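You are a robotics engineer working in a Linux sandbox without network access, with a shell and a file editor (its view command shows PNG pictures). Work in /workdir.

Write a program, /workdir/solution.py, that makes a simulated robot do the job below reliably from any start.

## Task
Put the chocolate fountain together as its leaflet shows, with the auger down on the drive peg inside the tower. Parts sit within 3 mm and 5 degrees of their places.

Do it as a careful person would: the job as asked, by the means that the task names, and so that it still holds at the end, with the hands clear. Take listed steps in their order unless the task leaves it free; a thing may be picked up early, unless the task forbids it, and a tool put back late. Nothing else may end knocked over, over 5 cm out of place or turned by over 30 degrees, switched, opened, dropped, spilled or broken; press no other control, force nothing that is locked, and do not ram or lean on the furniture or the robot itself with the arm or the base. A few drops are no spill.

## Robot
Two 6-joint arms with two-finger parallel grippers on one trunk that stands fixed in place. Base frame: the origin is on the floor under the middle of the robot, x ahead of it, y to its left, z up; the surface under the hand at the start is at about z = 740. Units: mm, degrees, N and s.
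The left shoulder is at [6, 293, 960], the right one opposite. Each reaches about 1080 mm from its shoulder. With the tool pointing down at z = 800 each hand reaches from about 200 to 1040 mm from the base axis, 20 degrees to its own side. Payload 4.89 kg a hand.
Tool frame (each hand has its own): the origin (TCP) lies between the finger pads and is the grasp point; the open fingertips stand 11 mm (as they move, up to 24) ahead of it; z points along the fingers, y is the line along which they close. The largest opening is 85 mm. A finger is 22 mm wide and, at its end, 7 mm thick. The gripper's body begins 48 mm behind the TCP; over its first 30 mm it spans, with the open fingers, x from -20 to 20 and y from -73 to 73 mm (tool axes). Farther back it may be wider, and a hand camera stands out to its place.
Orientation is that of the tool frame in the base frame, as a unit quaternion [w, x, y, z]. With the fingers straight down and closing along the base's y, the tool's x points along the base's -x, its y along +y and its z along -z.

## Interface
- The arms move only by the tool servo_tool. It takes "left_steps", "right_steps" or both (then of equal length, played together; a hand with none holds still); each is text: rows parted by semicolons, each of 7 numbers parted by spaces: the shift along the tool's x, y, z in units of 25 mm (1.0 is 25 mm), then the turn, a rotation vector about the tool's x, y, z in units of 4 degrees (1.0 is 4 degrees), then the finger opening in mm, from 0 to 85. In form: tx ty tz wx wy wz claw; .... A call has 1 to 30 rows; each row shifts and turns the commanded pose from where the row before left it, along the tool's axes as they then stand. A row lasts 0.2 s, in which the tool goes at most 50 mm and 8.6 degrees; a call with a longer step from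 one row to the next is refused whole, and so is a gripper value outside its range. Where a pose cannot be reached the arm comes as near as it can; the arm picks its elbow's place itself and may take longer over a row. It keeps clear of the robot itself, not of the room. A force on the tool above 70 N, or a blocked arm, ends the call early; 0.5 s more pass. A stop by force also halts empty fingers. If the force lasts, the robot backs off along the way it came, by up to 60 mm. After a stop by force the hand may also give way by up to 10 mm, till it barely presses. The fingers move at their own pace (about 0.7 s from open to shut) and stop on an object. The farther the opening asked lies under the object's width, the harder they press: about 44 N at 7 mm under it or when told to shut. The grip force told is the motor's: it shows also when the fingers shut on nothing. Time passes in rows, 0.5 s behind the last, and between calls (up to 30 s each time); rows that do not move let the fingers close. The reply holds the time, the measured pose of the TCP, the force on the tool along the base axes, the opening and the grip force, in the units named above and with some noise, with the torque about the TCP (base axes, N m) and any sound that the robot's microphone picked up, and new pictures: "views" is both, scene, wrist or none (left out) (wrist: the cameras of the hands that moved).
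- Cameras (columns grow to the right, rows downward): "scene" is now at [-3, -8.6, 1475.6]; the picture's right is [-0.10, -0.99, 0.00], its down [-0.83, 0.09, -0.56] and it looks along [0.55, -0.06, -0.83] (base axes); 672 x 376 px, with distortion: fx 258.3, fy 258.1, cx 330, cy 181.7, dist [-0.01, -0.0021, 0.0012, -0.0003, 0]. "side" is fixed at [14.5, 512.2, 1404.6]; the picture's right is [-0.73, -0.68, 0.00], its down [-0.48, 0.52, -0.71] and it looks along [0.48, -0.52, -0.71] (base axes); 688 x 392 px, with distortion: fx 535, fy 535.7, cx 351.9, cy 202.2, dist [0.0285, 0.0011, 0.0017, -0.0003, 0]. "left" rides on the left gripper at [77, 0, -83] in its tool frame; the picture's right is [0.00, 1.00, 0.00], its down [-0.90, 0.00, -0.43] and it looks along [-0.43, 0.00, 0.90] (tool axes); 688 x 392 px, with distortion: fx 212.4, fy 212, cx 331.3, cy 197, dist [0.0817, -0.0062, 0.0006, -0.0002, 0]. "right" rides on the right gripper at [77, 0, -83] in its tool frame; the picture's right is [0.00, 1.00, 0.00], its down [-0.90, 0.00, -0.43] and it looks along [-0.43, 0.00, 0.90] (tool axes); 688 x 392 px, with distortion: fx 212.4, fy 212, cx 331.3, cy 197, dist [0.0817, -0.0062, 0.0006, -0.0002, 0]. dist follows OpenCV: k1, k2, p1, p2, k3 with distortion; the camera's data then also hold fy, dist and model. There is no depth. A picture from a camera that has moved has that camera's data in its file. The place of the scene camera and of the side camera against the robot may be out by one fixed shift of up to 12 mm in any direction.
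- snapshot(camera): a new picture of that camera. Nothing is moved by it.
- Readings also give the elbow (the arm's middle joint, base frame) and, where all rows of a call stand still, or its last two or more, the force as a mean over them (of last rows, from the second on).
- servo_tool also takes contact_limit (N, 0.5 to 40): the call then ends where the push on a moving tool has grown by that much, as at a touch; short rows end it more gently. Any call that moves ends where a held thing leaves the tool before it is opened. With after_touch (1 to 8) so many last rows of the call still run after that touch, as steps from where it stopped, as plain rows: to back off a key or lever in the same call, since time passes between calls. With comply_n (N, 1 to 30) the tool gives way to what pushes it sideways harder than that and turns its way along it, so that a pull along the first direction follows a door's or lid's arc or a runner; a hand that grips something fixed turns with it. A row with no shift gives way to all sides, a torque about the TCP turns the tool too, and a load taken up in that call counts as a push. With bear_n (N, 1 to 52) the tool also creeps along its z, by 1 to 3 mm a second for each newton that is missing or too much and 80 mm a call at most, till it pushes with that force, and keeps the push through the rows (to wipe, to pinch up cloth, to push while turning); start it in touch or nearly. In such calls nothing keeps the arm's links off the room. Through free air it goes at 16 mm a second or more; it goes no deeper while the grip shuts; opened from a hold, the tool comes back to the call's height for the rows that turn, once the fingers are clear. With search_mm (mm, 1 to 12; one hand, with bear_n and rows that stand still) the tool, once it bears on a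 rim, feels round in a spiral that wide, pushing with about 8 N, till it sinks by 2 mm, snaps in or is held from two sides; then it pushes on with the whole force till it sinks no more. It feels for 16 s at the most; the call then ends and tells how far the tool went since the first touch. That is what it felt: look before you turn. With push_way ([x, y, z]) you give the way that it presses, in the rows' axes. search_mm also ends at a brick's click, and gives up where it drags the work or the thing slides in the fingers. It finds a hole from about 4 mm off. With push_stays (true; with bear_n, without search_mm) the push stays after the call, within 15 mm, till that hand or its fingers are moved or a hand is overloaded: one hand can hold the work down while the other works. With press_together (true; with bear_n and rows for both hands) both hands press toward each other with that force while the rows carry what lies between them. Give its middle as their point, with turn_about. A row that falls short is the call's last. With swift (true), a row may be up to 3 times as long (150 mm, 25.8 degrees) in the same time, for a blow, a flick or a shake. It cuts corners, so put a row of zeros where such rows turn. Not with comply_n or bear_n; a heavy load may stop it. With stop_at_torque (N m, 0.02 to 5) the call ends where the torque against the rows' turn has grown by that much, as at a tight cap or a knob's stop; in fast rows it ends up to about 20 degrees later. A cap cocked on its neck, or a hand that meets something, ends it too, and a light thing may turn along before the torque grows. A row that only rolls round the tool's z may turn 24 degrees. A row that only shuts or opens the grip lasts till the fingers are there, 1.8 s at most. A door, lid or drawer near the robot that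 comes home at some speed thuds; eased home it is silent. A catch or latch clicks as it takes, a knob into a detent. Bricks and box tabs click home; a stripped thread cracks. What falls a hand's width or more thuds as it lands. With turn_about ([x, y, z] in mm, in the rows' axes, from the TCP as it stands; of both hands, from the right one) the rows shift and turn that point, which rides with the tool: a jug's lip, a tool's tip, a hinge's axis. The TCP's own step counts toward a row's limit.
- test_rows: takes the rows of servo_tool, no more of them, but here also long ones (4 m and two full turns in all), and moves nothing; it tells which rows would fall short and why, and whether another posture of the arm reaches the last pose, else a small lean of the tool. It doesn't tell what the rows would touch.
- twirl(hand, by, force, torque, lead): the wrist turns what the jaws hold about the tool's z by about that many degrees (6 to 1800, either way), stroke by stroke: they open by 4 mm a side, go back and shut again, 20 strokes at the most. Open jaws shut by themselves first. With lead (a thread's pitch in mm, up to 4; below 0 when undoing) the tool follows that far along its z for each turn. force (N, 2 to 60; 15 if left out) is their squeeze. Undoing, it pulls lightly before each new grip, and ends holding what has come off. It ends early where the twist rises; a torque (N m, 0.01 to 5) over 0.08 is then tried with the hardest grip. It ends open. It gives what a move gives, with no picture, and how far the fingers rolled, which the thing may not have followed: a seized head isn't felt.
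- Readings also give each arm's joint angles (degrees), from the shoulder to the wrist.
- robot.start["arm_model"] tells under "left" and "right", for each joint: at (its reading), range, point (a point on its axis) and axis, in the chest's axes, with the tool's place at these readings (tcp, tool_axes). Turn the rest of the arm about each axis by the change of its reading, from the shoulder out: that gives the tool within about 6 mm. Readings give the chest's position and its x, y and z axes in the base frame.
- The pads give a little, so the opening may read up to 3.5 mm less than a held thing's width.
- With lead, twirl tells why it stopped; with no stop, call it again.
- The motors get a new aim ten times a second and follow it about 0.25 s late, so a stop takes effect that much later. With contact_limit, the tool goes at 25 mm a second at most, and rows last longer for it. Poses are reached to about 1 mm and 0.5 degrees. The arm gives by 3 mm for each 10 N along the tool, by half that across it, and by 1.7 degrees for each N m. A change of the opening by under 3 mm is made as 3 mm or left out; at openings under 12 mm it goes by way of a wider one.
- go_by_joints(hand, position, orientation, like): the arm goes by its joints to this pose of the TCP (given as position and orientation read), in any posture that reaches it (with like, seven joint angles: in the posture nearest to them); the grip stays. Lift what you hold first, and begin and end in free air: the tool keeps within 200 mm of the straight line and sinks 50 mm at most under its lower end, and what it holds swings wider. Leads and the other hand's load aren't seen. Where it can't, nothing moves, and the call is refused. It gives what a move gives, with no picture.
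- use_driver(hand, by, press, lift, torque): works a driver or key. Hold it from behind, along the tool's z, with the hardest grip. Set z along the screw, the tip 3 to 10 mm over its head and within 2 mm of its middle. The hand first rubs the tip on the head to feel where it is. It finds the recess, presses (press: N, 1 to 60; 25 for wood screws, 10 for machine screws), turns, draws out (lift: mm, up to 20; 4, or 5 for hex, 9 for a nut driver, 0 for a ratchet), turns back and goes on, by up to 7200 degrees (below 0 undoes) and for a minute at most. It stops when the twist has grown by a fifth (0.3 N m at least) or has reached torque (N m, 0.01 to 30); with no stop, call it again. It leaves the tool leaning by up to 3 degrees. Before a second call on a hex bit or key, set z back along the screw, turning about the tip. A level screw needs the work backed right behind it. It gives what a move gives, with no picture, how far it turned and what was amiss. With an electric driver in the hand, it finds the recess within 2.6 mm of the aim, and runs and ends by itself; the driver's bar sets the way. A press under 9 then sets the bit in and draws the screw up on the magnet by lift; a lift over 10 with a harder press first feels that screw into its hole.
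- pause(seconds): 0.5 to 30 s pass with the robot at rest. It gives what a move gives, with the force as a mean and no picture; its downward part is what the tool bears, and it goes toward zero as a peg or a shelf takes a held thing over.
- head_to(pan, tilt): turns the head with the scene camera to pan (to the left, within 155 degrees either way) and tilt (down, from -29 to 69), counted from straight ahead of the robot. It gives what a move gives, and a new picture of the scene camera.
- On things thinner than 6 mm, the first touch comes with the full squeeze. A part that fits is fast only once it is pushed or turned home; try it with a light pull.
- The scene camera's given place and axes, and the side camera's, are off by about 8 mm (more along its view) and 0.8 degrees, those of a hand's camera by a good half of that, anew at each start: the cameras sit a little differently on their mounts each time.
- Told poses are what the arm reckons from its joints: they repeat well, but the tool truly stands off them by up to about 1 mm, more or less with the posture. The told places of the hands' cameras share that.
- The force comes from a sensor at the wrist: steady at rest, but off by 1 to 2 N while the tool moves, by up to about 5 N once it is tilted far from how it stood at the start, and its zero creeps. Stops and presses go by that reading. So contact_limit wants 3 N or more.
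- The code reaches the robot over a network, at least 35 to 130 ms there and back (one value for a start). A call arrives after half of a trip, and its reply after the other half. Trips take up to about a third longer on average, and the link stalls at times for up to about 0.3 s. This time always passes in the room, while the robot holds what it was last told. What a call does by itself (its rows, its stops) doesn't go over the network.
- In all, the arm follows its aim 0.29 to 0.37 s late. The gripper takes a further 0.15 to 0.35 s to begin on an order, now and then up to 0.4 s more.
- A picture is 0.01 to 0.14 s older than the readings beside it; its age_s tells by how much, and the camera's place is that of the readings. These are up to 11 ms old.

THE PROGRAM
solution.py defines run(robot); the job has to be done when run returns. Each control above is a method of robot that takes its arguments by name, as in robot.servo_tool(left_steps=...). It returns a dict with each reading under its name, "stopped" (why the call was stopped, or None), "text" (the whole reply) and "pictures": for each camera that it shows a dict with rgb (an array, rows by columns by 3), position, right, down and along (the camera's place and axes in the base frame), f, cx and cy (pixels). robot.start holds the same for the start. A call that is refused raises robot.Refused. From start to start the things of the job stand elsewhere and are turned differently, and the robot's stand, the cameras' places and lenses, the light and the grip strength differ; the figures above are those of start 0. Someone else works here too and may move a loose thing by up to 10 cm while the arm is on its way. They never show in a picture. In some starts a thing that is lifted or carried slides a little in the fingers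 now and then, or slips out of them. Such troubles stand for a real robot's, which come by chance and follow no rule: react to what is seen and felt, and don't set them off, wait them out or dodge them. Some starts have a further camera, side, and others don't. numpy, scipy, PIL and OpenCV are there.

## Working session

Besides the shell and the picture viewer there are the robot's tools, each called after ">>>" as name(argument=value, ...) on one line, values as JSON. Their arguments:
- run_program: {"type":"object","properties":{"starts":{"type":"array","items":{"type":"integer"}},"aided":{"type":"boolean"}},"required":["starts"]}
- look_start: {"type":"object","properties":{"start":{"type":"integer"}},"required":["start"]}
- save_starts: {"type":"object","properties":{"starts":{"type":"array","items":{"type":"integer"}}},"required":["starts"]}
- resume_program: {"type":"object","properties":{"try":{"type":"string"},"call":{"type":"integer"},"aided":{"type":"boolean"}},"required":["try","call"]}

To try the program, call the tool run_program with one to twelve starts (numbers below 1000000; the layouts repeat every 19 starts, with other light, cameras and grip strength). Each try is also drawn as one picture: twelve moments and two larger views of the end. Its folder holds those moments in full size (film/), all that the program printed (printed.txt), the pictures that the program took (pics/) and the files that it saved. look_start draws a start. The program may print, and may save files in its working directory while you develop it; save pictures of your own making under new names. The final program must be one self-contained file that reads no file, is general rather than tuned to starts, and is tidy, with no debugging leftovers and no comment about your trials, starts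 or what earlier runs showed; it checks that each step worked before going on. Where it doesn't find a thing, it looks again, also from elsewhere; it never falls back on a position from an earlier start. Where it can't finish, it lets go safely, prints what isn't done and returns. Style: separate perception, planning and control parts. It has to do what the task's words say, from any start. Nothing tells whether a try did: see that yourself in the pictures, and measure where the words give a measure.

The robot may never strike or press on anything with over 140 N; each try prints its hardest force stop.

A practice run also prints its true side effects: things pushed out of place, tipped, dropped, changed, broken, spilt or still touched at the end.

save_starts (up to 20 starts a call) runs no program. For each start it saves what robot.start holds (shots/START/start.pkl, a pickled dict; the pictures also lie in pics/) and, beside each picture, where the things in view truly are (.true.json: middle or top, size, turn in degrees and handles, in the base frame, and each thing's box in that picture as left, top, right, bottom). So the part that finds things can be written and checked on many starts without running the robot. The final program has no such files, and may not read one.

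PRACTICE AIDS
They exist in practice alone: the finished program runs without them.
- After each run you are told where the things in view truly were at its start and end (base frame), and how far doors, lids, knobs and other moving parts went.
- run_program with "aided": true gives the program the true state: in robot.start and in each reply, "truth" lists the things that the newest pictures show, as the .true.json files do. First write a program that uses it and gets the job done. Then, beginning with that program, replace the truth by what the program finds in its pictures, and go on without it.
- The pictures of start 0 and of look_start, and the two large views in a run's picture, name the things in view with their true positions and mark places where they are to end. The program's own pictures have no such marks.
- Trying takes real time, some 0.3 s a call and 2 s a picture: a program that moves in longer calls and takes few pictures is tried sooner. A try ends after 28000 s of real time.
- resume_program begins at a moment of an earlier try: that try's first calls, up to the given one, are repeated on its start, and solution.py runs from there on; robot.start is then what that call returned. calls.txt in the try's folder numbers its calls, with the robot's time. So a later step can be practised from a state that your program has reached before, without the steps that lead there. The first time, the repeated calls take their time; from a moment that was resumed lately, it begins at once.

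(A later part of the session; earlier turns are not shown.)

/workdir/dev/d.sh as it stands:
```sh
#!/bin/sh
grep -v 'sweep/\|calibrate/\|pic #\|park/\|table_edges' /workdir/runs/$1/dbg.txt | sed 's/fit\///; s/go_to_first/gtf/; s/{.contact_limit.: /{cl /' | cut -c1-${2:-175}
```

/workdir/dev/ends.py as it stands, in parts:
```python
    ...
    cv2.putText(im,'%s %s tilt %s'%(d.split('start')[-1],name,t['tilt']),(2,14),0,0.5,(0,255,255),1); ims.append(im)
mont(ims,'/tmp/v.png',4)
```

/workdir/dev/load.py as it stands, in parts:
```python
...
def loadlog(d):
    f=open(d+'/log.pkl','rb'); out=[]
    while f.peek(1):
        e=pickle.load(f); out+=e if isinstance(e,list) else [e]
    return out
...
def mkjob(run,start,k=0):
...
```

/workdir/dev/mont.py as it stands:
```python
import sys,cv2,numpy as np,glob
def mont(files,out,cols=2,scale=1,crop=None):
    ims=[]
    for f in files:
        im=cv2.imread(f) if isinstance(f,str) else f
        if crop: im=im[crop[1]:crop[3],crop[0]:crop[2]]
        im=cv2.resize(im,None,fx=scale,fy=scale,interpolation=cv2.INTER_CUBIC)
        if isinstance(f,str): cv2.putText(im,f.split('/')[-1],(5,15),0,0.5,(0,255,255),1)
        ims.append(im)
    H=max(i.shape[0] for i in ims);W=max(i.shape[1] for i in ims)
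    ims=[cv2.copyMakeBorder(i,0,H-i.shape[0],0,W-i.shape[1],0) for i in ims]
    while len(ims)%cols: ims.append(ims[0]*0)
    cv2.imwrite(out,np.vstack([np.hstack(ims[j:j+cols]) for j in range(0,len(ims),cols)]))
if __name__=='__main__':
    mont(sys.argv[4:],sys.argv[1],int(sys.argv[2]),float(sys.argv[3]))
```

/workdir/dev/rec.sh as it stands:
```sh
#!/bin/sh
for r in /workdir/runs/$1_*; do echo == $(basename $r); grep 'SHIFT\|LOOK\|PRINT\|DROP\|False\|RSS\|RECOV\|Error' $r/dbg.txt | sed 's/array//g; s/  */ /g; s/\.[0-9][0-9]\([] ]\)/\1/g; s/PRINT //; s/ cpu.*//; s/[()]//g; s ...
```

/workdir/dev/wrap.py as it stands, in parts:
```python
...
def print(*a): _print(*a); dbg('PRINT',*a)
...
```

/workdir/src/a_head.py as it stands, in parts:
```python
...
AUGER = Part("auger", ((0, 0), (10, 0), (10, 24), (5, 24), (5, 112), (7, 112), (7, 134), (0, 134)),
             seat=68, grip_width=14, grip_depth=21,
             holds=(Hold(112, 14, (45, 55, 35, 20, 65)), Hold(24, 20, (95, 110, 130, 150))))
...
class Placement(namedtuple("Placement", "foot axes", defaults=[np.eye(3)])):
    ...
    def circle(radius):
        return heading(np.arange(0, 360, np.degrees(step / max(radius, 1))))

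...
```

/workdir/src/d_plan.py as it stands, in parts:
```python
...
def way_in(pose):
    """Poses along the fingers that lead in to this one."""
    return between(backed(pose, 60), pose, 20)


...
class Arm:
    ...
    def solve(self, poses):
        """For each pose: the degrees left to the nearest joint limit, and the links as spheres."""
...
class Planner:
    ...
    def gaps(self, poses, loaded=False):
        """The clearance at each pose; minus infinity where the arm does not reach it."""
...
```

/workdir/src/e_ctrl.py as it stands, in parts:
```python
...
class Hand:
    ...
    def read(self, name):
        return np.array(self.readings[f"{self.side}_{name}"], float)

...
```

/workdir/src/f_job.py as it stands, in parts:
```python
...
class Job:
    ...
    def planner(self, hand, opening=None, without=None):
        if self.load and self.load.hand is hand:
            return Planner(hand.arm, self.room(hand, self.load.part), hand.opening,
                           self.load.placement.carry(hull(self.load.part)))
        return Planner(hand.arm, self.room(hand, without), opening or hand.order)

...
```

```bash
cd /workdir && cat src/c_match.py
```

```text
# ---- a part in any pose, by the edges that it shows

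EDGE_WAYS = 8       # edges are sorted by their direction in the picture
OUTLINE_POINTS = 64
# Steps that home in on a pose: the picture's blur (pixels), the shift and the turn tried.
HOMING = ((3, 3, 7), (3, 2, 5), (1.6, 1.5, 4), (1.6, 1, 2.5), (0.9, 0.7, 2), (0.9, 0.4, 1))

Match = namedtuple("Match", "score placement")


def depth_map(pixels, depths, shape):
    """The depth of the nearest surface at each pixel, where the surface is well inside its rim."""
    nearest = np.full(shape, 9999, np.float32)
    columns, rows = np.round(np.clip(pixels, -9, 9999)).astype(int).T
    inside = (columns >= 0) & (columns < shape[1]) & (rows >= 0) & (rows < shape[0]) & (depths > 20)
    np.minimum.at(nearest, (rows[inside], columns[inside]), depths[inside])
    return cv2.dilate(cv2.erode(nearest, np.ones((2, 2))), np.ones((4, 4)), anchor=(1, 1))


def visible_edges(part, camera, spacing):
    """Points on the edges that a part shows to a camera placed in its frame, with their tangents."""
    points, normals, creases, tangents = skin(part)
    rays, ahead = points - np.float32(camera), part.height / 2 * UP - camera
    grazing = np.abs((unit(rays) * normals).sum(1)) < 0.07
    edges = np.vstack([creases, points[grazing]])
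    tangents = np.vstack([tangents, unit(np.cross(normals[grazing], rays[grazing]))])
    axes = np.float32(frame_along(unit(ahead), UP))

    def picture(sights):
        sights = sights @ axes
        return 150 + sights[:, :2] / sights[:, 2:] * 0.9 * np.linalg.norm(ahead), sights[:, 2]

    pixels, depths = picture(edges - camera)
    columns, rows = np.round(np.clip(pixels, 0, 299)).astype(int).T
    shown = np.flatnonzero(depths < depth_map(*picture(rays), (300, 300))[rows, columns] + 1.5)
    shown = shown[thinned(pixels[shown], spacing)]
    return edges[shown], tangents[shown]


@lru_cache
def outlines(part):
    """Pairs of points along the part's visible edges, counted from its middle.

    They are indexed by the camera's angle from the part's axis and round it, in steps of 10 degrees.
    """
    chance, middle = np.random.default_rng(0), part.height / 2 * UP
    table = np.zeros((18, 36, OUTLINE_POINTS, 2, 3), np.float32)
    for polar, around in product(range(18), range(36)):
        if around and part is not AUGER:
            table[polar, around] = table[polar, 0] @ turn(UP, 10 * around).T
            continue
        camera = middle + 250 * turn(UP, 10 * around + 5) @ turn([0, 1, 0], 10 * polar + 5) @ UP
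        points, tangents = visible_edges(part, camera, 2)
        picked = np.resize(chance.permutation(len(points)), OUTLINE_POINTS)
        table[polar, around] = np.stack([points, points + tangents], 1)[picked] - middle
    return table.reshape(18, 36, -1, 3)


def edge_way(across, down):
    return np.rint(np.arctan2(down, across) * (EDGE_WAYS / np.pi)).astype(np.int32) % EDGE_WAYS


class EdgeView:
    """The thin edges in a view, by direction, less those of the things that are known."""

    def __init__(self, view, known):
        self.place, self.to_picture = view.place, np.float32(view.lens @ view.axes.T)
        self.edges, self.blur, self.blurred = self._trace(view), None, None
        points = np.vstack([at.carry(skin(part).points) for part, at in known.items()])
        self.depths = depth_map(view.project(points), (points - view.place) @ view.axes[:, 2],
                                self.edges.shape[1:])
        self.depths[view.layers["seen"] < 0.5] = self.depths[[0, -1]] = self.depths[:, [0, -1]] = 0
        explained = np.zeros(self.edges.shape, np.float32)
        for part, at in known.items():
            points, tangents = visible_edges(part, (view.place - at.foot) @ at.axes, 0.7)
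            pairs = at.carry(np.stack([points, points + tangents], 1)) - view.place
            cells, shown = self._cells(pairs @ self.to_picture.T)
            explained.flat[cells[shown]] = 1
        self.edges *= 1 - 0.8 * ndimage.maximum_filter(explained, (3, 5, 5), mode="wrap")

    @staticmethod
    def _trace(view):
        images = [cv2.GaussianBlur(image, (0, 0), 0.7)
                  for image in (1.25 * np.log(view.layers["gray"] + 0.25), view.layers["tint"])]
        slopes = np.array([[cv2.Sobel(image, -1, *order) / 8 for order in ((1, 0), (0, 1))]
                           for image in images])
        normals = np.float32(heading(90 + np.arange(EDGE_WAYS) * 180 / EDGE_WAYS)[:, :2])
        strengths = np.linalg.norm(np.einsum("wc,lcyx->lwyx", normals, slopes), axis=0)
        ridges = np.array([strength - np.maximum(*(
            cv2.warpAffine(strength, np.column_stack([np.eye(2), step * normal]), strength.shape[::-1])
            for step in (-1.5, 1.5))) for strength, normal in zip(strengths, normals)]).clip(0)
        ridges *= np.clip(1 - 2 * np.roll(strengths, EDGE_WAYS // 2, 0) / (strengths + 1e-6), 0, 1)
        return np.float16(ridges ** 2 / (ridges ** 2 + 0.01 ** 2))

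    def _cells(self, pairs):
        """For pairs of picture points (u, v, 1) * depth: the cells of `edges`, and which show."""
        depths = np.maximum(pairs[..., 2], 1)
        u, v = pairs[..., 0] / depths, pairs[..., 1] / depths
        height, width = self.depths.shape
        pixels = (np.clip(v[..., 0] + 0.5, 0, height - 1).astype(np.int32) * width
                  + np.clip(u[..., 0] + 0.5, 0, width - 1).astype(np.int32))
        ways = edge_way(u[..., 1] - u[..., 0], v[..., 1] - v[..., 0])
        return ways * self.depths.size + pixels, depths[..., 0] < self.depths.take(pixels) + 0.5

    def match(self, part, middles, axes, blur, count):
        """For each pose: how well the part's edges are found, and the share of them in sight."""
        if blur != self.blur:
            sharp, dull = (np.array([cv2.GaussianBlur(np.float32(image), (0, 0), sigma)
                                     for image in self.edges]) for sigma in (blur, 2.5 * blur + 2))
            self.blur, self.blurred = blur, np.float16(max(1, blur / 1.5) * (sharp - dull))
        sights = np.float32(middles - self.place)
        x, y, z = -np.einsum("ni,nij->jn", sights, axes)
        polar = np.degrees(np.arctan2(np.hypot(x, y), z)).astype(int).clip(0, 179) // 10
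        around = np.floor(np.degrees(np.arctan2(y, x)) / 10).astype(int)
        points = (outlines(part)[polar, around, :2 * count] @ (self.to_picture @ axes).swapaxes(1, 2)
                  + (sights @ self.to_picture.T)[:, None])
        cells, shown = self._cells(points.reshape(len(middles), count, 2, 3))
        return (np.float32(self.blurred.take(cells)) * shown).mean(1), shown.mean(1)


def pose_scores(views, part, middles, axes, blur, count=OUTLINE_POINTS):
    """The views' joint score for each pose of the part."""
    scores = []
    for first in range(0, len(middles), 4000):
        batch = slice(first, first + 4000)
        found, shown = np.sum([view.match(part, middles[batch], axes[batch], blur, count)
                               for view in views], 0)
        scores.append(found / (shown + 0.3 * len(views)))
    return np.concatenate(scores)


def home_in(views, part, middles, axes, chance, tries):
    """Move each pose toward the best of many small changes, in ever finer steps."""
    ease = np.array([1, 1, 16 * (part is AUGER)]) * 40 / np.hypot(part.radius, part.height / 2)
    for blur, shift, angle in HOMING:
        shifts, spins = chance.normal(size=(2, len(middles), tries, 3))
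        shifts, spins = shift * shifts, np.radians(angle) * ease * spins
        shifts += spins[..., 2:] * axes[:, None, :, 2] * FLIGHT_PITCH / (2 * np.pi)  # as a screw goes
        turned = np.repeat(axes, tries, 0) @ Rotation.from_rotvec(spins.reshape(-1, 3)).as_matrix()
        scores = pose_scores(views, part, (middles[:, None] + shifts).reshape(-1, 3),
                             np.float32(turned), blur).reshape(len(middles), tries, 1)
        weights = np.exp((scores - scores.max(1, keepdims=True))
                         / (0.35 * scores.std(1, keepdims=True) + 1e-6))
        weights /= weights.sum(1, keepdims=True)
        middles = middles + (weights * shifts).sum(1)
        axes = np.float32(axes @ Rotation.from_rotvec((weights * spins).sum(1)).as_matrix())
    return pose_scores(views, part, middles, axes, HOMING[-1][0]), middles, axes


def all_ways(count=300):
    """Axes whose z points up, down and evenly in all other directions."""
    heights = 1 - 2 * (np.arange(count) + 0.5) / count
    spiral = np.sqrt(1 - heights ** 2)[:, None] * heading(137.508 * np.arange(count))
    return np.float32(frame_along(np.vstack([UP, -UP, spiral + np.outer(heights, UP)]), UP))


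def rests_on_table(part, places):
    """Batches of poses (middles, axes) in which the part touches the table at these places."""
    ways = all_ways()
    heights = -((hull(part) - part.height / 2 * UP) @ ways[:, 2].T).min(0)
    for batch in np.array_split(places, len(places) // 200 + 1):
        middles = batch[:, None] + np.outer(heights, UP)
        yield middles.reshape(-1, 3), np.tile(ways, (len(batch), 1, 1))


def fountain_distances(fitted):
    """The distances to the fountain, below 0 inside it, for each height and radius."""
    solid = np.zeros((500, 300), np.uint8)
    cv2.fillPoly(solid, [np.round(BASE.profile).astype(np.int32)], 1)
    for part in fitted:
        for x, y, z in hull(part, 1):
            solid[round(part.seat + z), :round(np.hypot(x, y)) + 1] = 1
    return np.float32(ndimage.distance_transform_edt(1 - solid) - ndimage.distance_transform_edt(solid))


def rests_on_fountain(part, base, fitted, place, reach, step=6):
    """Batches of poses near the place in which the fountain, alone or with the table, bears it."""
    ways, distances = all_ways(), fountain_distances(fitted)
    points = np.float32(hull(part) - part.height / 2 * UP) @ ways.swapaxes(1, 2)
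    reaches = points @ np.float32(heading(np.arange(0, 360, 45.0))).T
    for radius in range(0, int(BASE.radius + max(part.radius, part.height / 2)), step):
        radii = np.rint(np.hypot(points[..., 0] + radius, points[..., 1])).astype(int)
        rests = [(part.seat + part.height // 2 + rise, 0) for rise in range(0, 41, 4) if not radius]
        for height in range(12, int(top_of(fitted) + part.height), 4):
            heights = points[..., 2] + height
            gaps = np.minimum(distances[np.rint(heights).astype(int).clip(0), radii], heights)
            near = np.flatnonzero(np.abs(gaps.min(1) + 0.5) < 3)
            support = np.where(gaps[near, :, None] < 6.5, reaches[near], -99).max(1).min(1)
            rests += [(height, way) for way in near[support > -3]]
        pace = np.degrees(step / (radius + 15))
        heights, indices = np.repeat(np.int32(rests).reshape(-1, 2), int(360 / pace), 0).T
        around = pace * np.arange(len(heights))
        middles = base + radius * heading(around) + np.outer(heights, UP)
        near = np.linalg.norm(middles - place, axis=1) < reach
        if near.any():
            yield middles[near], np.float32(turn(UP, around[near])) @ ways[indices[near]]


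def sift(views, part, batches, blur, count, kept):
    """The best poses (middles, axes) out of all the batches, judged by `count` points each."""
    best = [np.zeros(0), np.zeros((0, 3)), np.zeros((0, 3, 3), np.float32)]
    for middles, axes in batches:
        batch = [pose_scores(views, part, middles, axes, blur, count), middles, axes]
        best = [np.concatenate(pair) for pair in zip(best, batch)]
        order = np.argsort(-best[0])[:kept]
        best = [column[order] for column in best]
    return best[1:]


def find_anyhow(views, part, batches, blur):
    """The best matches for the part, starting from these batches of poses."""
    chance = np.random.default_rng(0)
    spins = np.float32(turn(UP, np.arange(0, 360, 10)))
    batches = ((middles, axes @ chance.choice(spins, len(axes))) for middles, axes in batches)
    batches = [sift(views, part, batches, blur, 16, 60000)]
    middles, axes = sift(views, part, batches, blur, OUTLINE_POINTS, 5000)
    best = np.sort(thinned(np.column_stack([middles, 20 * axes[:, :, 2]]), 12))[:100]
    scores, middles, axes = home_in(views, part, middles[best], axes[best], chance, 40)
    best = np.repeat(np.argsort(-scores)[:15], 3)
    ends = turn([0, 1, 0], np.resize([0, 0, 180], len(best)))  # either end may be the foot
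    scores, middles, axes = home_in(views, part, middles[best], np.float32(axes[best] @ ends),
                                    chance, 100)
    feet = middles - part.height / 2 * axes[:, :, 2]
    return [Match(float(scores[at]), Placement(feet[at], axes[at])) for at in np.argsort(-scores)]
```

```bash
cd /workdir && dev/rec.sh 025_start1 | head -40; dev/d.sh 025_start1 | grep -n -A14 'SHIFT' | tail -40
```

```text
== 025_start1_*
40:SHIFT auger right grip [ 475.47 -100.91  852.2    19.66   14.67  -41.08] w 14 out [ 0.  0. 35.] top 954.0 end [ 760.97 -227.56  876.61   89.99  -45.      0.01] tilt 89 -> 0
41-136 t 245.6 w/shift/go/follow r  [439.6, -113.2, 895.5] w 28.8 F [-1.6, -2.1, -2.6]    
42-137 t 248.7 w/shift/approach/feel r {cl 5.0} [478.8, -99.3, 851.9] w 28.8 F [-1.9, -2.2, -2.2] [0.27, -0.44, 0.18]   
43-138 t 250.5 clasp/clasp/grip r  [478.6, -99.4, 852.3] w 14.0 F [-2.3, -2.1, -2.2]    
44-139 t 252.7 w/shift/draw_out/feel r {cl 14} [478.7, -100.5, 886.4] w 14.0 F [-0.9, -1.3, -3.2] [0.21, -0.39, 0.12]   
45-140 t 259.4 w/stand_up/w/shift r  [754.2, -223.7, 947.4] w 14.0 F [1.4, 0.9, -3.9]    
46-141 t 261.2 w/stand_up/w/shift r  [763.5, -226.3, 886.8] w 14.0 F [1.5, 0.8, -3.2]    
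47-142 t 263.1 stand_up/w/shift/feel r {cl 3} [763.7, -226.4, 875.1] w 14.0 F [1.7, 0.2, -1.3] [-0.26, 0.2, -0.19]  stopped in row 6 (right hand): the force on the tool changed 
48-143 t 264.8 shift/let_go/grip r  [763.7, -226.5, 875.1] w 29.5 F [2.0, 0.4, -2.2]    
49-147 t 276.6 take/look_down/gtf/follow r  [838.2, -256.9, 929.6] w 43.6 F [0.8, -1.3, -0.7]    
50-    measure_standing (auger,[ 760.96 -237.52  739.81]) -> ([ 761.4  -238.99  738.43],0.98)
51-150 t 280.3 take/go/follow r  [764.3, -237.4, 931.0] w 43.6 F [0.7, -1.1, -0.2]    
52-151 t 281.3 take/approach/feel r {cl 5.0} [764.4, -238.4, 928.4] w 43.6 F [0.3, -0.2, 0.0] [0.02, 0.05, 0.0]   
53-    measure_standing (auger,[ 761.4  -238.99  739.81]) -> ([ 761.52 -238.2   739.98],0.88)
54-154 t 285.8 take/approach/feel r {cl 5.0} [764.5, -237.3, 876.6] w 43.6 F [0.7, -0.9, -0.2] [0.12, 0.08, 0.02]   
--
75:SHIFT auger left grip [538.89   5.28 844.4  -51.02 -32.66 -26.43] w 14 out [ 0.  0. 35.] top 950.0 end [ 772.45 -228.5   876.61  179.98   -0.01  -45.  ] tilt 87 -> 0
76-210 t 402.1 w/shift/go/follow l  [513.1, 36.6, 889.0] w 29.2 F [-0.7, -1.1, -0.4]    
77-211 t 405.5 w/shift/approach/feel l {cl 5.0} [538.2, 5.8, 844.8] w 29.5 F [-0.4, -1.2, -0.5] [0.11, -0.02, 0.11]   
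78-212 t 407.2 clasp/clasp/grip l  [538.1, 5.8, 844.8] w 14.0 F [-0.4, -0.8, -0.6]    
79-213 t 409.4 w/shift/draw_out/feel l {cl 14} [539.1, 5.4, 879.0] w 14.0 F [-0.3, -1.8, -1.1] [0.19, -0.04, 0.13]   
80-214 t 416.2 w/stand_up/w/shift l  [729.5, -157.8, 950.2] w 14.0 F [-0.5, -0.4, -2.2]    
81-215 t 419.5 w/stand_up/w/shift l  [771.8, -228.8, 888.8] w 14.0 F [-0.1, -0.8, -2.2]    
82-216 t 421.5 stand_up/w/shift/feel l {cl 3} [772.0, -228.7, 877.0] w 14.0 F [0.0, -0.6, -1.0] [0.02, -0.21, 0.05]  stopped in row 7 (left hand): the force on the tool changed  
83-217 t 423.3 shift/let_go/grip l  [772.0, -228.7, 877.0] w 29.5 F [0.0, -0.4, -1.8]    
84-PRINT Setback: there is no room to take the auger.
85-PRINT Setback: the left arm cannot look over the table.
86-PRINT Setback: the left arm cannot look over the table.
87-PRINT Setback: the left arm cannot look over the table.
88-PRINT Setback: the left arm cannot look over the table.
89-PRINT Not done, still to be fitted: auger, tower, large tier, small tier, crowngrep: /workdir/runs/025_start1_*/dbg.txt: No such file or directory
```

```bash
cd /workdir && ls runs | grep 025; grep -n 'LOOK\|PRINT\|SHIFT\|DROP' runs/025_start3/dbg.txt | cut -c1-170; tail -30 runs/025_start3/dbg.txt | cut -c1-170
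```

```text
025_start0
025_start1
025_start10
025_start11
025_start12
025_start14
025_start16
025_start3
025_start5
025_start7
107:DROP tower d=29 [(array([ 495.,   55., -715.]), 90)]
108:PRINT Setback: dropped on purpose.
150:LOOK tower [624.41   0.98 820.38]  -> 0.043 (array([478.52,  -5.19, 769.32]), 102) true (array([1108.,   56.,   25.]), 90) cpu 10
162:LOOK tower [622.25 395.53 776.23]  -> 0.015 (array([625.33, 413.63, 756.95]), 97) true (array([1108.,   56.,   25.]), 90) cpu 5
164:LOOK tower [962.67 357.01 789.  ]  -> 0.000 (array([962.67, 357.01, 857.  ]), 0) true (array([1108.,   56.,   25.]), 90) cpu 0
166:LOOK tower [963.84 404.64 792.65]  -> 0.000 (array([963.84, 404.64, 860.65]), 0) true (array([1108.,   56.,   25.]), 90) cpu 0
178:LOOK tower [624.41   0.98 820.38]  -> 0.042 (array([478.46,  -6.16, 769.41]), 103) true (array([1108.,   56.,   25.]), 90) cpu 9
190:LOOK tower [635.31 409.2  761.6 ]  -> 0.047 (array([617.28, 369.25, 755.39]), 90) true (array([1108.,   56.,   25.]), 90) cpu 5
192:LOOK tower [909.39  78.66 789.01]  -> 0.000 (array([909.39,  78.66, 857.01]), 0) true (array([1108.,   56.,   25.]), 90) cpu 0
194:LOOK tower [878.38 203.71 782.91]  -> 0.000 (array([878.38, 203.71, 850.91]), 0) true (array([1108.,   56.,   25.]), 90) cpu 0
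195:PRINT Setback: the tower was not found.
237:LOOK tower [624.41   0.98 820.38]  -> 0.042 (array([669.37, 143.21, 791.19]), 133) true (array([1108.,   56.,   25.]), 90) cpu 9
249:LOOK tower [628.87 398.39 772.06]  -> 0.051 (array([638.67, 368.46, 754.29]), 93) true (array([1108.,   56.,   25.]), 90) cpu 5
260:LOOK tower [561.57 394.29 777.86]  -> 0.024 (array([564.77, 413.74, 752.67]), 92) true (array([1108.,   56.,   25.]), 90) cpu 5
272:LOOK tower [624.41   0.98 820.38]  -> 0.042 (array([670.05, 143.45, 790.98]), 133) true (array([1108.,   56.,   25.]), 90) cpu 9
284:LOOK tower [628.39 410.65 759.63]  -> 0.047 (array([629.48, 368.86, 755.62]), 93) true (array([1108.,   56.,   25.]), 90) cpu 6
294:LOOK tower [610.39 528.4  762.21]  -> 0.030 (array([631.15, 489.4 , 757.23]), 99) true (array([1108.,   56.,   25.]), 90) cpu 7
295:LOOK tower [879.75 132.79 755.93]  -> 0.000 (array([879.75, 132.79, 823.93]), 0) true (array([1108.,   56.,   25.]), 90) cpu 2
296:PRINT Setback: the tower was not found.
298:PRINT Setback: the left arm cannot look over the table.
300:PRINT Setback: the left arm cannot look over the table.
302:PRINT Setback: the left arm cannot look over the table.
304:PRINT Setback: the left arm cannot look over the table.
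306:PRINT Not done, still to be fitted: tower, large tier, small tier, crown
    pic #86
312 t 710.7 look_for/look_round/go_to_first/follow l  [638.1, 408.4, 906.4] w 84.9 F [0.1, 2.0, 0.7]    
    pic #87
315 t 714.4 look_round/park/rise/follow l  [655.6, 404.2, 963.9] w 84.9 F [0.4, 2.1, 0.5]    
316 t 715.9 look_round/park/rise/follow l  [655.6, 404.4, 1000.2] w 84.9 F [0.1, 1.6, 0.1]    
317 t 721.7 look_round/park/go_to_first/follow l  [519.8, 530.1, 1080.8] w 84.9 F [0.8, 0.8, 0.6]    
LOOK tower [628.39 410.65 759.63]  -> 0.047 (array([629.48, 368.86, 755.62]), 93) true (array([1108.,   56.,   25.]), 90) cpu 6
318 t 731.1 look_for/look_round/go_to_first/follow l  [604.5, 512.5, 857.4] w 84.9 F [-0.7, 2.0, 3.3]    
    pic #88
321 t 736.2 look_for/look_round/go_to_first/follow l  [641.9, 515.0, 877.2] w 84.9 F [0.7, 0.4, 0.6]    
    pic #89
324 t 742.7 look_for/look_round/go_to_first/follow l  [611.7, 532.3, 881.6] w 84.9 F [0.5, 1.4, 2.0]    
    pic #90
327 t 749.7 look_for/look_round/go_to_first/follow l  [577.4, 528.5, 878.2] w 84.9 F [0.5, 0.5, 0.7]    
    pic #91
330 t 753.4 look_round/park/rise/follow l  [577.0, 528.4, 1000.7] w 84.9 F [0.3, 0.2, 0.1]    
LOOK tower [610.39 528.4  762.21]  -> 0.030 (array([631.15, 489.4 , 757.23]), 99) true (array([1108.,   56.,   25.]), 90) cpu 7
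LOOK tower [879.75 132.79 755.93]  -> 0.000 (array([879.75, 132.79, 823.93]), 0) true (array([1108.,   56.,   25.]), 90) cpu 2
PRINT Setback: the tower was not found.
331 t 764.4 withdraw/park/go_to_first/follow r  [521.5, -382.0, 1079.1] w 85.2 F [-0.6, -0.6, -0.9]    
PRINT Setback: the left arm cannot look over the table.
332 t 770.4 withdraw/park/go_to_first/follow r  [521.4, -382.0, 1079.3] w 85.2 F [-0.2, -0.7, -1.1]    
PRINT Setback: the left arm cannot look over the table.
333 t 776.7 withdraw/park/go_to_first/follow r  [521.6, -382.0, 1078.3] w 85.2 F [-0.6, -0.4, -0.7]    
PRINT Setback: the left arm cannot look over the table.
334 t 782.4 withdraw/park/go_to_first/follow r  [521.3, -382.2, 1079.2] w 85.2 F [-0.3, -0.5, -0.5]    
PRINT Setback: the left arm cannot look over the table.
335 t 788.4 withdraw/park/go_to_first/follow r  [521.7, -381.0, 1079.3] w 85.2 F [-0.5, 0.1, -0.6]    
PRINT Not done, still to be fitted: tower, large tier, small tier, crown
RSS 368
```

```bash
cd /workdir && grep -A14 '^217 ' runs/025_start1/dbg.txt | cut -c1-170; cat > /tmp/t.py <<'E'
exec(open('/workdir/dev/load.py').read())
for run,st,pose in (('025_start1',1,None),('025_start3',3,None)):
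    j=mkjob(run,st,-1)
    log=loadlog('/workdir/runs/'+run)
    print(run,[ (h.side,h.pose) for h in j.hands], j.base, j.wall, j.front)
    print(log[-1]['tag'], {k:v for k,v in log[-1]['state'].items() if 'posit' in k or 'orient' in k or 'joint' in k})
E
OMP_NUM_THREADS=1 python /tmp/t.py; tail -25 runs/025_start1/calls.txt | cut -c1-200
```

```text
217 t 423.3 shift/let_go/grip l  [772.0, -228.7, 877.0] w 29.5 F [0.0, -0.4, -1.8]    
218 t 425.7 shift/park/rise/follow l  [729.4, -229.0, 919.3] w 29.5 F [-0.2, -0.8, -2.4]    
219 t 427.6 shift/park/rise/follow l  [729.6, -229.0, 999.9] w 29.5 F [-0.2, -0.6, -2.5]    
PRINT Setback: there is no room to take the auger.
220 t 432.1 withdraw/park/go_to_first/follow r  [522.8, -465.7, 1079.6] w 85.1 F [0.0, -0.4, -1.3]    
PRINT Setback: the left arm cannot look over the table.
221 t 438.9 withdraw/park/go_to_first/follow r  [522.9, -465.6, 1079.6] w 85.1 F [0.2, -1.6, -1.0]    
PRINT Setback: the left arm cannot look over the table.
222 t 445.5 withdraw/park/go_to_first/follow r  [523.2, -466.6, 1079.5] w 85.1 F [0.5, -1.4, -0.9]    
PRINT Setback: the left arm cannot look over the table.
223 t 453.2 withdraw/park/go_to_first/follow r  [523.0, -465.6, 1079.7] w 85.1 F [0.7, -0.8, -1.1]    
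PRINT Setback: the left arm cannot look over the table.
224 t 460.9 withdraw/park/go_to_first/follow r  [523.4, -466.6, 1079.6] w 85.1 F [0.7, -0.4, -0.8]    
PRINT Not done, still to be fitted: auger, tower, large tier, small tier, crown
RSS 358
025_start1 [('left', array([ 518.1 ,  472.5 , 1081.7 ,    0.23,    0.23,   -0.23])), ('right', array([ 521.08, -467.56, 1078.89,    0.11,    0.34,   -0.11]))] [579.6  -56.94 739.81] -626.9417114257812 439.5990905761719
206 w/look_for/look_round/view/shoot {'left_position': [518.1, 472.6, 1081.7], 'left_orientation': [0.002, -0.002, 1.0, 0.002], 'left_joint angles': [-23.4, -6.4, 0.0, 105.0, 98.9, 90.1, -23.2], 'right_position': [600.6, -63.3, 984.2], 'right_orientation': [-0.028, 0.97, -0.19, -0.151], 'right_joint angles': [17.3, 28.3, 0.0, 75.7, 90.1, 79.0, -141.9], 'chest position': [-0.1, 0.0, 960.1], "right joints allow a turn about the tool's z of": [310.0, -30.0], "left joints allow a turn about the tool's z of": [150.0, -190.0]}
025_start3 [('left', array([ 520.1 ,  530.7 , 1082.8 ,    0.  ,   -0.11,   -0.  ])), ('right', array([ 519.68, -379.61, 1082.84,   -0.34,   -0.23,    0.23]))] [624.41   0.98 740.38] -574.0157470703125 439.40863037109375
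329 w/look_for/look_round/view/shoot {'left_position': [577.3, 528.4, 878.2], 'left_orientation': [0.001, 1.0, 0.001, -0.03], 'left_joint angles': [-25.9, 16.2, 0.0, 112.0, 125.0, 91.4, 154.3], 'right_position': [521.5, -382.1, 1081.3], 'right_orientation': [-0.002, 0.003, 1.0, -0.002], 'right_joint angles': [-11.9, -5.8, 0.0, 104.5, 98.5, 90.3, -11.7], 'chest position': [0.0, 0.3, 960.0], "right joints allow a turn about the tool's z of": [180.0, -160.0], "left joints allow a turn about the tool's z of": [330.0, -20.0]}
200 367.0 s snapshot
201 370.8 s servo_tool
202 372.0 s servo_tool
203 372.1 s snapshot
204 375.9 s servo_tool
205 377.0 s servo_tool
206 377.1 s snapshot
207 379.5 s servo_tool
208 381.1 s servo_tool
209 386.7 s servo_tool
210 402.1 s servo_tool
211 405.5 s servo_tool
212 407.2 s servo_tool
213 409.4 s servo_tool
214 416.2 s servo_tool
215 419.5 s servo_tool
216 421.5 s servo_tool
217 423.3 s servo_tool
218 425.7 s servo_tool
219 427.6 s servo_tool
220 432.1 s servo_tool
221 438.9 s servo_tool
222 445.5 s servo_tool
223 453.2 s servo_tool
224 460.9 s servo_tool
```

```bash
cd /workdir && for s in 14 16; do grep -B6 -A3 'met something' runs/025_start$s/dbg.txt | cut -c1-260; echo; done; grep 'LOOK\|STATE\|PRINT' runs/025_start0/dbg.txt | cut -c1-200 | head -20
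```

```text
LOOK auger [750.    89.85 753.96]  -> 0.145 (array([748.37,  92.56, 757.22]), 88) true (array([748.,  92., 754.]), 90) cpu 4
STATE [585.58 -40.29 740.35] 390.5830993652344 -625.2892456054688 {'large tier': (array([483.58, 183.71, 761.35]), 0), 'small tier': (array([ 629.58, -348.29,  758.35]), 0), 'tower': (array([ 515.58, -220.29,  808.35]), 0), 'crown': (array([ 663.58, -226.29,  
OPTIONS auger (0,) 52 cpu 1
SHIFT auger left grip [735.4  158.63 771.3  -78.9  -32.22  -6.32] w 14 out [ 0.  0. 35.] top 905.0 end [ 742.6   282.57  875.17 -120.01   47.63  -27.51] tilt 88 -> 0
134 t 235.6 w/shift/go/follow l  [729.8, 191.1, 820.7] w 28.8 F [0.3, 0.2, 0.6]    
135 t 238.9 w/shift/approach/feel l {'contact_limit': 5.0} [736.6, 170.2, 811.8] w 28.8 F [0.2, 0.6, -0.3] [-0.07, 0.01, -0.01]  stopped in row 10 (left hand): the arm was blocked (forearm  
PRINT Setback: the fingers met something beside the auger.
136 t 241.2 withdraw/park/rise/follow l  [729.6, 202.2, 861.7] w 28.8 F [-0.1, 0.0, -0.2]    
137 t 243.7 withdraw/park/rise/follow l  [729.3, 202.2, 1001.1] w 28.8 F [0.4, 0.3, 0.0]    
138 t 247.2 withdraw/park/go_to_first/follow l  [520.4, 488.8, 1080.1] w 85.2 F [-0.3, -0.1, -0.2]    

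LOOK tower [ 436.22 -109.11  760.59]  -> 0.112 (array([ 454.66, -160.79,  766.7 ]), 91) true (array([ 454., -161.,  765.]), 90) cpu 5
STATE [387.64  16.46 740.2 ] 192.6397705078125 -573.53515625 {'large tier': (array([303.64, 242.46, 761.2 ]), 0), 'small tier': (array([ 325.64, -175.54,  758.2 ]), 0), 'crown': (array([ 401.64, -327.54,  754.2 ]), 0), 'tower': (array([ 454.66, -160.79,  766.7
OPTIONS tower (0,) 1 cpu 2
SHIFT tower right grip [ 449.   -143.09  781.76  107.73  -29.34   -9.38] w 44 out [-5.46 17.07 30.06] top 857.0 end [ 487.   -194.06  826.57   59.99   51.96  -30.01] tilt 91 -> 0
287 t 581.9 w/shift/go/follow r  [437.3, -114.0, 830.9] w 58.7 F [-1.3, -0.1, -0.2]    
288 t 585.1 w/shift/approach/feel r {'contact_limit': 5.0} [446.5, -139.0, 786.1] w 58.7 F [-1.2, 0.0, -0.6] [-0.04, -0.11, 0.06]  stopped in row 12 (right hand): the force on the tool change 
PRINT Setback: the fingers met something beside the tower.
289 t 587.4 withdraw/park/rise/follow r  [437.0, -110.1, 837.6] w 58.7 F [-1.0, -0.4, -0.9]    
290 t 590.1 withdraw/park/rise/follow r  [437.0, -109.8, 999.2] w 58.7 F [-1.2, -0.3, -1.3]    
291 t 594.2 withdraw/park/go_to_first/follow r  [518.6, -393.1, 1079.0] w 84.7 F [-0.2, 1.0, -0.2]    

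STATE [467.02  12.87 740.51] 287.0179748535156 -572.1334838867188 {'large tier': (array([373.02, 242.87, 761.51]), 0), 'small tier': (array([ 401.02, -199.13,  758.51]), 0), 'tower': (array([ 637.02, 
PRINT Setback: dropped on purpose.
LOOK tower [467.02  12.87 820.51]  -> 0.075 (array([486.97, -16.78, 883.09]), 16) true (array([488., -18., 883.]), 18) cpu 9
LOOK tower [456.87 528.83 762.14]  -> 0.030 (array([475.5 , 488.11, 752.72]), 91) true (array([488., -18., 883.]), 18) cpu 6
LOOK tower [512.34 525.95 764.96]  -> 0.027 (array([481.62, 488.26, 744.52]), 77) true (array([488., -18., 883.]), 18) cpu 5
LOOK tower [ 793.08 -316.11  796.24]  -> 0.000 (array([ 793.08, -316.11,  864.24]), 0) true (array([488., -18., 883.]), 18) cpu 0
LOOK tower [486.97 -16.78 883.09] again -> 0.080 (array([486.83, -17.25, 885.3 ]), 18) true (array([488., -18., 883.]), 18) cpu 6
STATE [467.02  12.87 740.51] 287.0179748535156 -572.1334838867188 {'large tier': (array([371.02, 242.87, 761.51]), 0), 'small tier': (array([ 401.02, -199.13,  758.51]), 0), 'crown': (array([635.02, -
PRINT Setback: the part slipped out of the fingers.
LOOK tower [467.02  12.87 820.51]  -> 0.042 (array([325.02,  -1.08, 764.6 ]), 102) true (array([ 568., -199.,  808.]), 0) cpu 10
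LOOK tower [467.02  12.87 820.51]  -> 0.044 (array([326.04,  -0.44, 765.76]), 102) true (array([ 568., -199.,  808.]), 0) cpu 9
LOOK tower [478.54 412.01 758.69]  -> 0.057 (array([513.36, 368.18, 752.47]), 91) true (array([ 568., -199.,  808.]), 0) cpu 5
LOOK tower [735.02 517.3  770.91]  -> 0.000 (array([735.02, 517.3 , 838.91]), 0) true (array([ 568., -199.,  808.]), 0) cpu 0
LOOK tower [738.17 -50.46 759.31]  -> 0.000 (array([738.17, -50.46, 827.31]), 0) true (array([ 568., -199.,  808.]), 0) cpu 0
LOOK tower [513.36 368.18 752.47] again -> 0.021 (array([486.41, 412.98, 758.67]), 95) true (array([ 568., -199.,  808.]), 0) cpu 5
PRINT Setback: the tower was not found.
LOOK tower [467.02  12.87 820.51]  -> 0.044 (array([326.81,   0.22, 767.3 ]), 103) true (array([ 568., -199.,  808.]), 0) cpu 9
LOOK tower [ 756.11 -279.66  786.35]  -> 0.000 (array([ 756.11, -279.66,  854.35]), 0) true (array([ 568., -199.,  808.]), 0) cpu 0
LOOK tower [467.02  12.87 820.51]  -> 0.042 (array([477.77,  27.96, 955.92]), 137) true (array([ 568., -199.,  808.]), 0) cpu 9
LOOK tower [476.12 409.98 761.49]  -> 0.029 (array([486.33, 415.69, 757.04]), 86) true (array([ 568., -199.,  808.]), 0) cpu 5
```

```bash
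cd /workdir && ls runs/025_start14 | head -20; grep -rh 'blocked' runs/*/dbg.txt | cut -c1-220 | head; grep -rl 'forearm' runs/025_start14 | head; cat > /tmp/t.py <<'E'
exec(open('/workdir/dev/load.py').read())
j=mkjob('025_start14',14,1)
p=np.array([735.4,158.63,771.3,-78.9,-32.22,-6.32]); h=j.hands[0]
for q in way_in(p):
    s,l=h.arm.solve(q[None]); print(q,s)
print(l[0])
pl=j.planner(h,29,AUGER); print(pl.gaps(way_in(p)))
print(j.base, j.fitted)
E
OMP_NUM_THREADS=1 python /tmp/t.py
```

```text
calls.txt
dbg.txt
film
film.png
log.pkl
pics
printed.txt
solution.py
state26.pkl
state39.pkl
state42.pkl
state52.pkl
state56.pkl
state69.pkl
state73.pkl
135 t 238.9 w/shift/approach/feel l {'contact_limit': 5.0} [736.6, 170.2, 811.8] w 28.8 F [0.2, 0.6, -0.3] [-0.07, 0.01, -0.01]  stopped in row 10 (left hand): the arm was blocked (forearm  
runs/025_start14/dbg.txt
runs/025_start14/state69.pkl
runs/025_start14/state73.pkl
runs/025_start14/state52.pkl
runs/025_start14/state56.pkl
runs/025_start14/log.pkl
[729.14 190.55 821.71 -78.9  -32.22  -6.32] [29.54]
[730.7  182.57 809.11 -78.9  -32.22  -6.32] [29.6]
[732.27 174.59 796.51 -78.9  -32.22  -6.32] [29.68]
[733.83 166.61 783.9  -78.9  -32.22  -6.32] [29.76]
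[735.4  158.63 771.3  -78.9  -32.22  -6.32] [29.84]
[[ 710.14  287.41  974.66   48.  ]
 [ 610.86  287.18  962.48   48.  ]
 [ 576.12  287.1   958.21   42.  ]
 [ 610.56  421.16  962.48   45.  ]
 [ 610.49  447.96  962.48   42.  ]
 [ 610.71  354.17  962.48   45.  ]
 [ 358.43  420.59 1262.6    70.  ]
 [ 408.86  420.7  1202.58   48.  ]
 [ 459.28  420.82 1142.55   48.  ]
 [ 509.71  420.93 1082.53   48.  ]
 [ 560.13  421.05 1022.5    48.  ]
 [ 134.92  286.08 1035.65   65.  ]
 [ 209.52  286.26 1111.3    65.  ]
 [ 284.13  286.43 1186.95   65.  ]
 [ 358.74  286.6  1262.6    65.  ]]
[26.73 20.77  7.67 -1.2  -2.52]
[585.58 -40.29 740.35] []
```

```bash
cd /workdir && python - <<'E'
import pickle
st=pickle.load(open('runs/025_start14/state52.pkl','rb'))
r=st['readings']
print({k:v for k,v in r.items() if k not in('pictures','arm_model','truth','text')})
st=pickle.load(open('runs/025_start14/state56.pkl','rb'))
import re
s=open('runs/025_start14/state52.pkl','rb').read()
i=s.index(b'forearm'); print(s[i-200:i+300])
E
cat runs/025_start14/printed.txt | head -20; grep -n 'truth' dev/load.py | head -2; cat shots/14/pics/*scene*.true.json | python -c "
import json,sys
d=json.load(sys.stdin)
for t in (d if isinstance(d,list) else d.get('things',d)): print({k:v for k,v in t.items() if k in ('name','centre','top','size','turn','middle')})"
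```

```text
{'stopped': None, 't': 288.3, 'left_position': [518.3, 489.9, 1081.3], 'left_orientation': [0.001, -0.004, 1.0, 0.0], 'left_wrist_force': [-0.8, -0.2, -0.1], 'left_wrist_torque': [0.03, -0.1, 0.0], 'left_grip_width': 85.2, 'left_gripper_force': 0.0, 'left_joint angles': [-25.5, -5.9, 0.0, 104.7, 98.8, 90.0, -25.1], 'left_elbow': [22.8, 395.1, 1382.7], 'right_position': [519.1, -448.0, 1079.9], 'right_orientation': [0.0, 0.0, 1.0, 0.001], 'right_wrist_force': [-0.2, 0.0, 0.5], 'right_wrist_torque': [0.03, 0.03, 0.0], 'right_grip_width': 85.2, 'right_gripper_force': 0.0, 'right_joint angles': [-20.5, -6.4, 0.0, 105.3, 98.9, 89.9, -20.5], 'right_elbow': [17.8, -397.0, 1382.0], 'chest position': [0.0, -0.1, 960.0], 'chest axes': [[1.0, -0.0001, 0.0], [0.0001, 1.0, 0.0], [0.0, 0.0, 1.0]], 'head pan, tilt': [-8.8, 54.4], "right joints allow a turn about the tool's z of": [190.0, -150.0], "left joints allow a turn about the tool's z of": [150.0, -200.0], 'left_mean force': [-0.59, 0.01, -0.35], 'right_mean force': [0.26, -0.04, 0.18], 'the left forearm leant on something, up to 79 N': '', 'hardest press of base, trunk or arm so far': '78 N', 'stops so far': 1, 'stopped in row 10 (left hand)': 'the arm was blocked (forearm on something outside); the commanded pose is now the measured one'}
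b"G@g\xc0\x00\x00\x00\x00\x00G\xc0b\xc0\x00\x00\x00\x00\x00e\x8c.left joints allow a turn about the tool's z of\x94]\x94(G@b\xc0\x00\x00\x00\x00\x00G\xc0i\x00\x00\x00\x00\x00\x00e\x8c\x0fleft_mean force\x94]\x94(G\xbf\xe2\xe1G\xae\x14z\xe1G?\x84z\xe1G\xae\x14{G\xbf\xd6ffffffe\x8c\x10right_mean force\x94]\x94(G?\xd0\xa3\xd7\n=p\xa4G\xbf\xa4z\xe1G\xae\x14{G?\xc7\n=p\xa3\xd7\ne\x8c/the left forearm leant on something, up to 79 N\x94\x8c\x00\x94\x8c*hardest press of base, trunk or arm so far\x94\x8c\x0478 N\x94\x8c\x0cstops so far\x94K\x01\x8c\x1dstopped in row 10 (left hand)\x94\x8c^the arm was blocked (forearm on something outside); the commanded pose is now the measured one\x94u\x8c\x06mounts\x94]\x94(h\x04h\x07K\x00\x85\x94h\t\x87\x94R\x94(K\x01K\x06\x85\x94h\x11\x89C0y\xf9\xd8\x1b\n\xe1\x03@\xed#PY\xd6w\x00@6\x19\x89\x1f\x8a"
Setback: dropped on purpose.
Setback: the fingers met something beside the auger.
Setback: dropped on purpose.
11:def truth(l):
12:    return {k:t for t in l['state'].get('truth',[]) for k,n in NAMES.items() if n==t['name']}
{'name': 'chocolate fountain base', 'centre': [585.0, -40.0, 787.0], 'size': [188.0, 188.0, 94.0]}
{'name': 'white auger', 'centre': [732.0, 97.0, 807.0], 'size': [31.0, 31.0, 134.0]}
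{'name': 'fountain tower', 'centre': [516.0, -221.0, 808.0], 'size': [50.0, 50.0, 136.0]}
{'name': 'large fountain tier', 'centre': [482.0, 185.0, 761.0], 'size': [132.0, 132.0, 42.0]}
{'name': 'small fountain tier', 'centre': [629.0, -348.0, 758.0], 'size': [100.0, 100.0, 36.0]}
{'name': 'fountain crown', 'centre': [663.0, -227.0, 754.0], 'size': [56.0, 56.0, 28.0]}
{'name': 'drying peg', 'centre': [655.0, 120.0, 754.0], 'size': [72.0, 72.0, 28.0]}
{'name': 'fountain leaflet', 'centre': [906.0, -13.0, 873.0], 'size': [420.0, 193.0, 265.0]}
{'name': 'coil spring', 'centre': [625.0, 370.0, 765.0], 'size': [15.0, 15.0, 30.0]}
```

```bash
cd /workdir && cat > /tmp/t.py <<'E'
exec(open('/workdir/dev/load.py').read())
log=loadlog('/workdir/runs/025_start14')
seen={}
for l in log:
    for t in l['state'].get('truth',[]): seen.setdefault(t['name'],[]).append((t['centre'],t['size'],t.get('turn')))
for k,v in seen.items(): print(k,v[0],v[-1])
j=mkjob('025_start14',14,1)
C=j.clutter.data
img=np.zeros((130,130))
for x,y,z in C:
    r,c=int((1250-x)/10),int((650-y)/10)
    if 0<=r<130 and 0<=c<130: img[r,c]=max(img[r,c],z-740)
im=cv2.applyColorMap(np.uint8(img/285*255),cv2.COLORMAP_JET); im=cv2.resize(im,None,fx=5,fy=5,interpolation=0)
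p=np.array([736.6,170.2,811.8,-78.9,-32.22,-6.32]); s,l=j.hands[0].arm.solve(p[None])
for x,y,z,r in l[0]: cv2.circle(im,(int((650-y)/2),int((1250-x)/2)),int(r/2),(255,255,255),1); cv2.putText(im,'%d'%(z-r-740),(int((650-y)/2),int((1250-x)/2)),0,0.35,(255,255,255))
sc=[l for l in log if l['cam']=='scene'][0]['pic']['rgb'][...,::-1]
out=np.zeros((650,650+672,3),np.uint8); out[:,:650]=im; out[:376,650:]=sc
cv2.imwrite('/tmp/v.png',out)
E
OMP_NUM_THREADS=1 python /tmp/t.py
```

```text
chocolate fountain base ([585.0, -40.0, 787.0], [188.0, 188.0, 94.0], None) ([585.0, -40.0, 787.0], [188.0, 188.0, 94.0], None)
white auger ([732.0, 97.0, 807.0], [31.0, 31.0, 134.0], None) ([583.0, -39.0, 934.0], [31.0, 31.0, 134.0], None)
fountain tower ([516.0, -221.0, 808.0], [50.0, 50.0, 136.0], None) ([516.0, -221.0, 808.0], [50.0, 50.0, 136.0], None)
large fountain tier ([482.0, 185.0, 761.0], [132.0, 132.0, 42.0], None) ([482.0, 185.0, 761.0], [132.0, 132.0, 42.0], None)
small fountain tier ([629.0, -348.0, 758.0], [100.0, 100.0, 36.0], None) ([629.0, -348.0, 758.0], [100.0, 100.0, 36.0], None)
fountain crown ([663.0, -227.0, 754.0], [56.0, 56.0, 28.0], None) ([663.0, -227.0, 754.0], [56.0, 56.0, 28.0], None)
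drying peg ([655.0, 120.0, 754.0], [72.0, 72.0, 28.0], None) ([654.0, 120.0, 754.0], [72.0, 72.0, 28.0], None)
fountain leaflet ([906.0, -13.0, 873.0], [420.0, 193.0, 265.0], None) ([906.0, -13.0, 873.0], [420.0, 193.0, 265.0], None)
coil spring ([625.0, 370.0, 765.0], [15.0, 15.0, 30.0], None) ([625.0, 370.0, 765.0], [15.0, 15.0, 30.0], None)
piston rod ([625.0, 430.0, 838.0], [16.0, 16.0, 176.0], None) ([627.0, 428.0, 838.0], [16.0, 16.0, 176.0], None)
brass thumb nut ([535.0, 370.0, 756.0], [26.0, 26.0, 13.0], None) ([535.0, 370.0, 756.0], [26.0, 26.0, 13.0], None)
white parts board ([580.0, 400.0, 765.0], [120.0, 150.0, 50.0], None) ([580.0, 400.0, 765.0], [120.0, 150.0, 50.0], None)
glaze depositor ([555.0, 610.0, 842.0], [148.0, 210.0, 205.0], None) ([555.0, 610.0, 842.0], [148.0, 210.0, 205.0], None)
depositor leaflet ([913.0, 610.0, 873.0], [420.0, 193.0, 265.0], None) ([913.0, 610.0, 873.0], [420.0, 193.0, 265.0], None)
```

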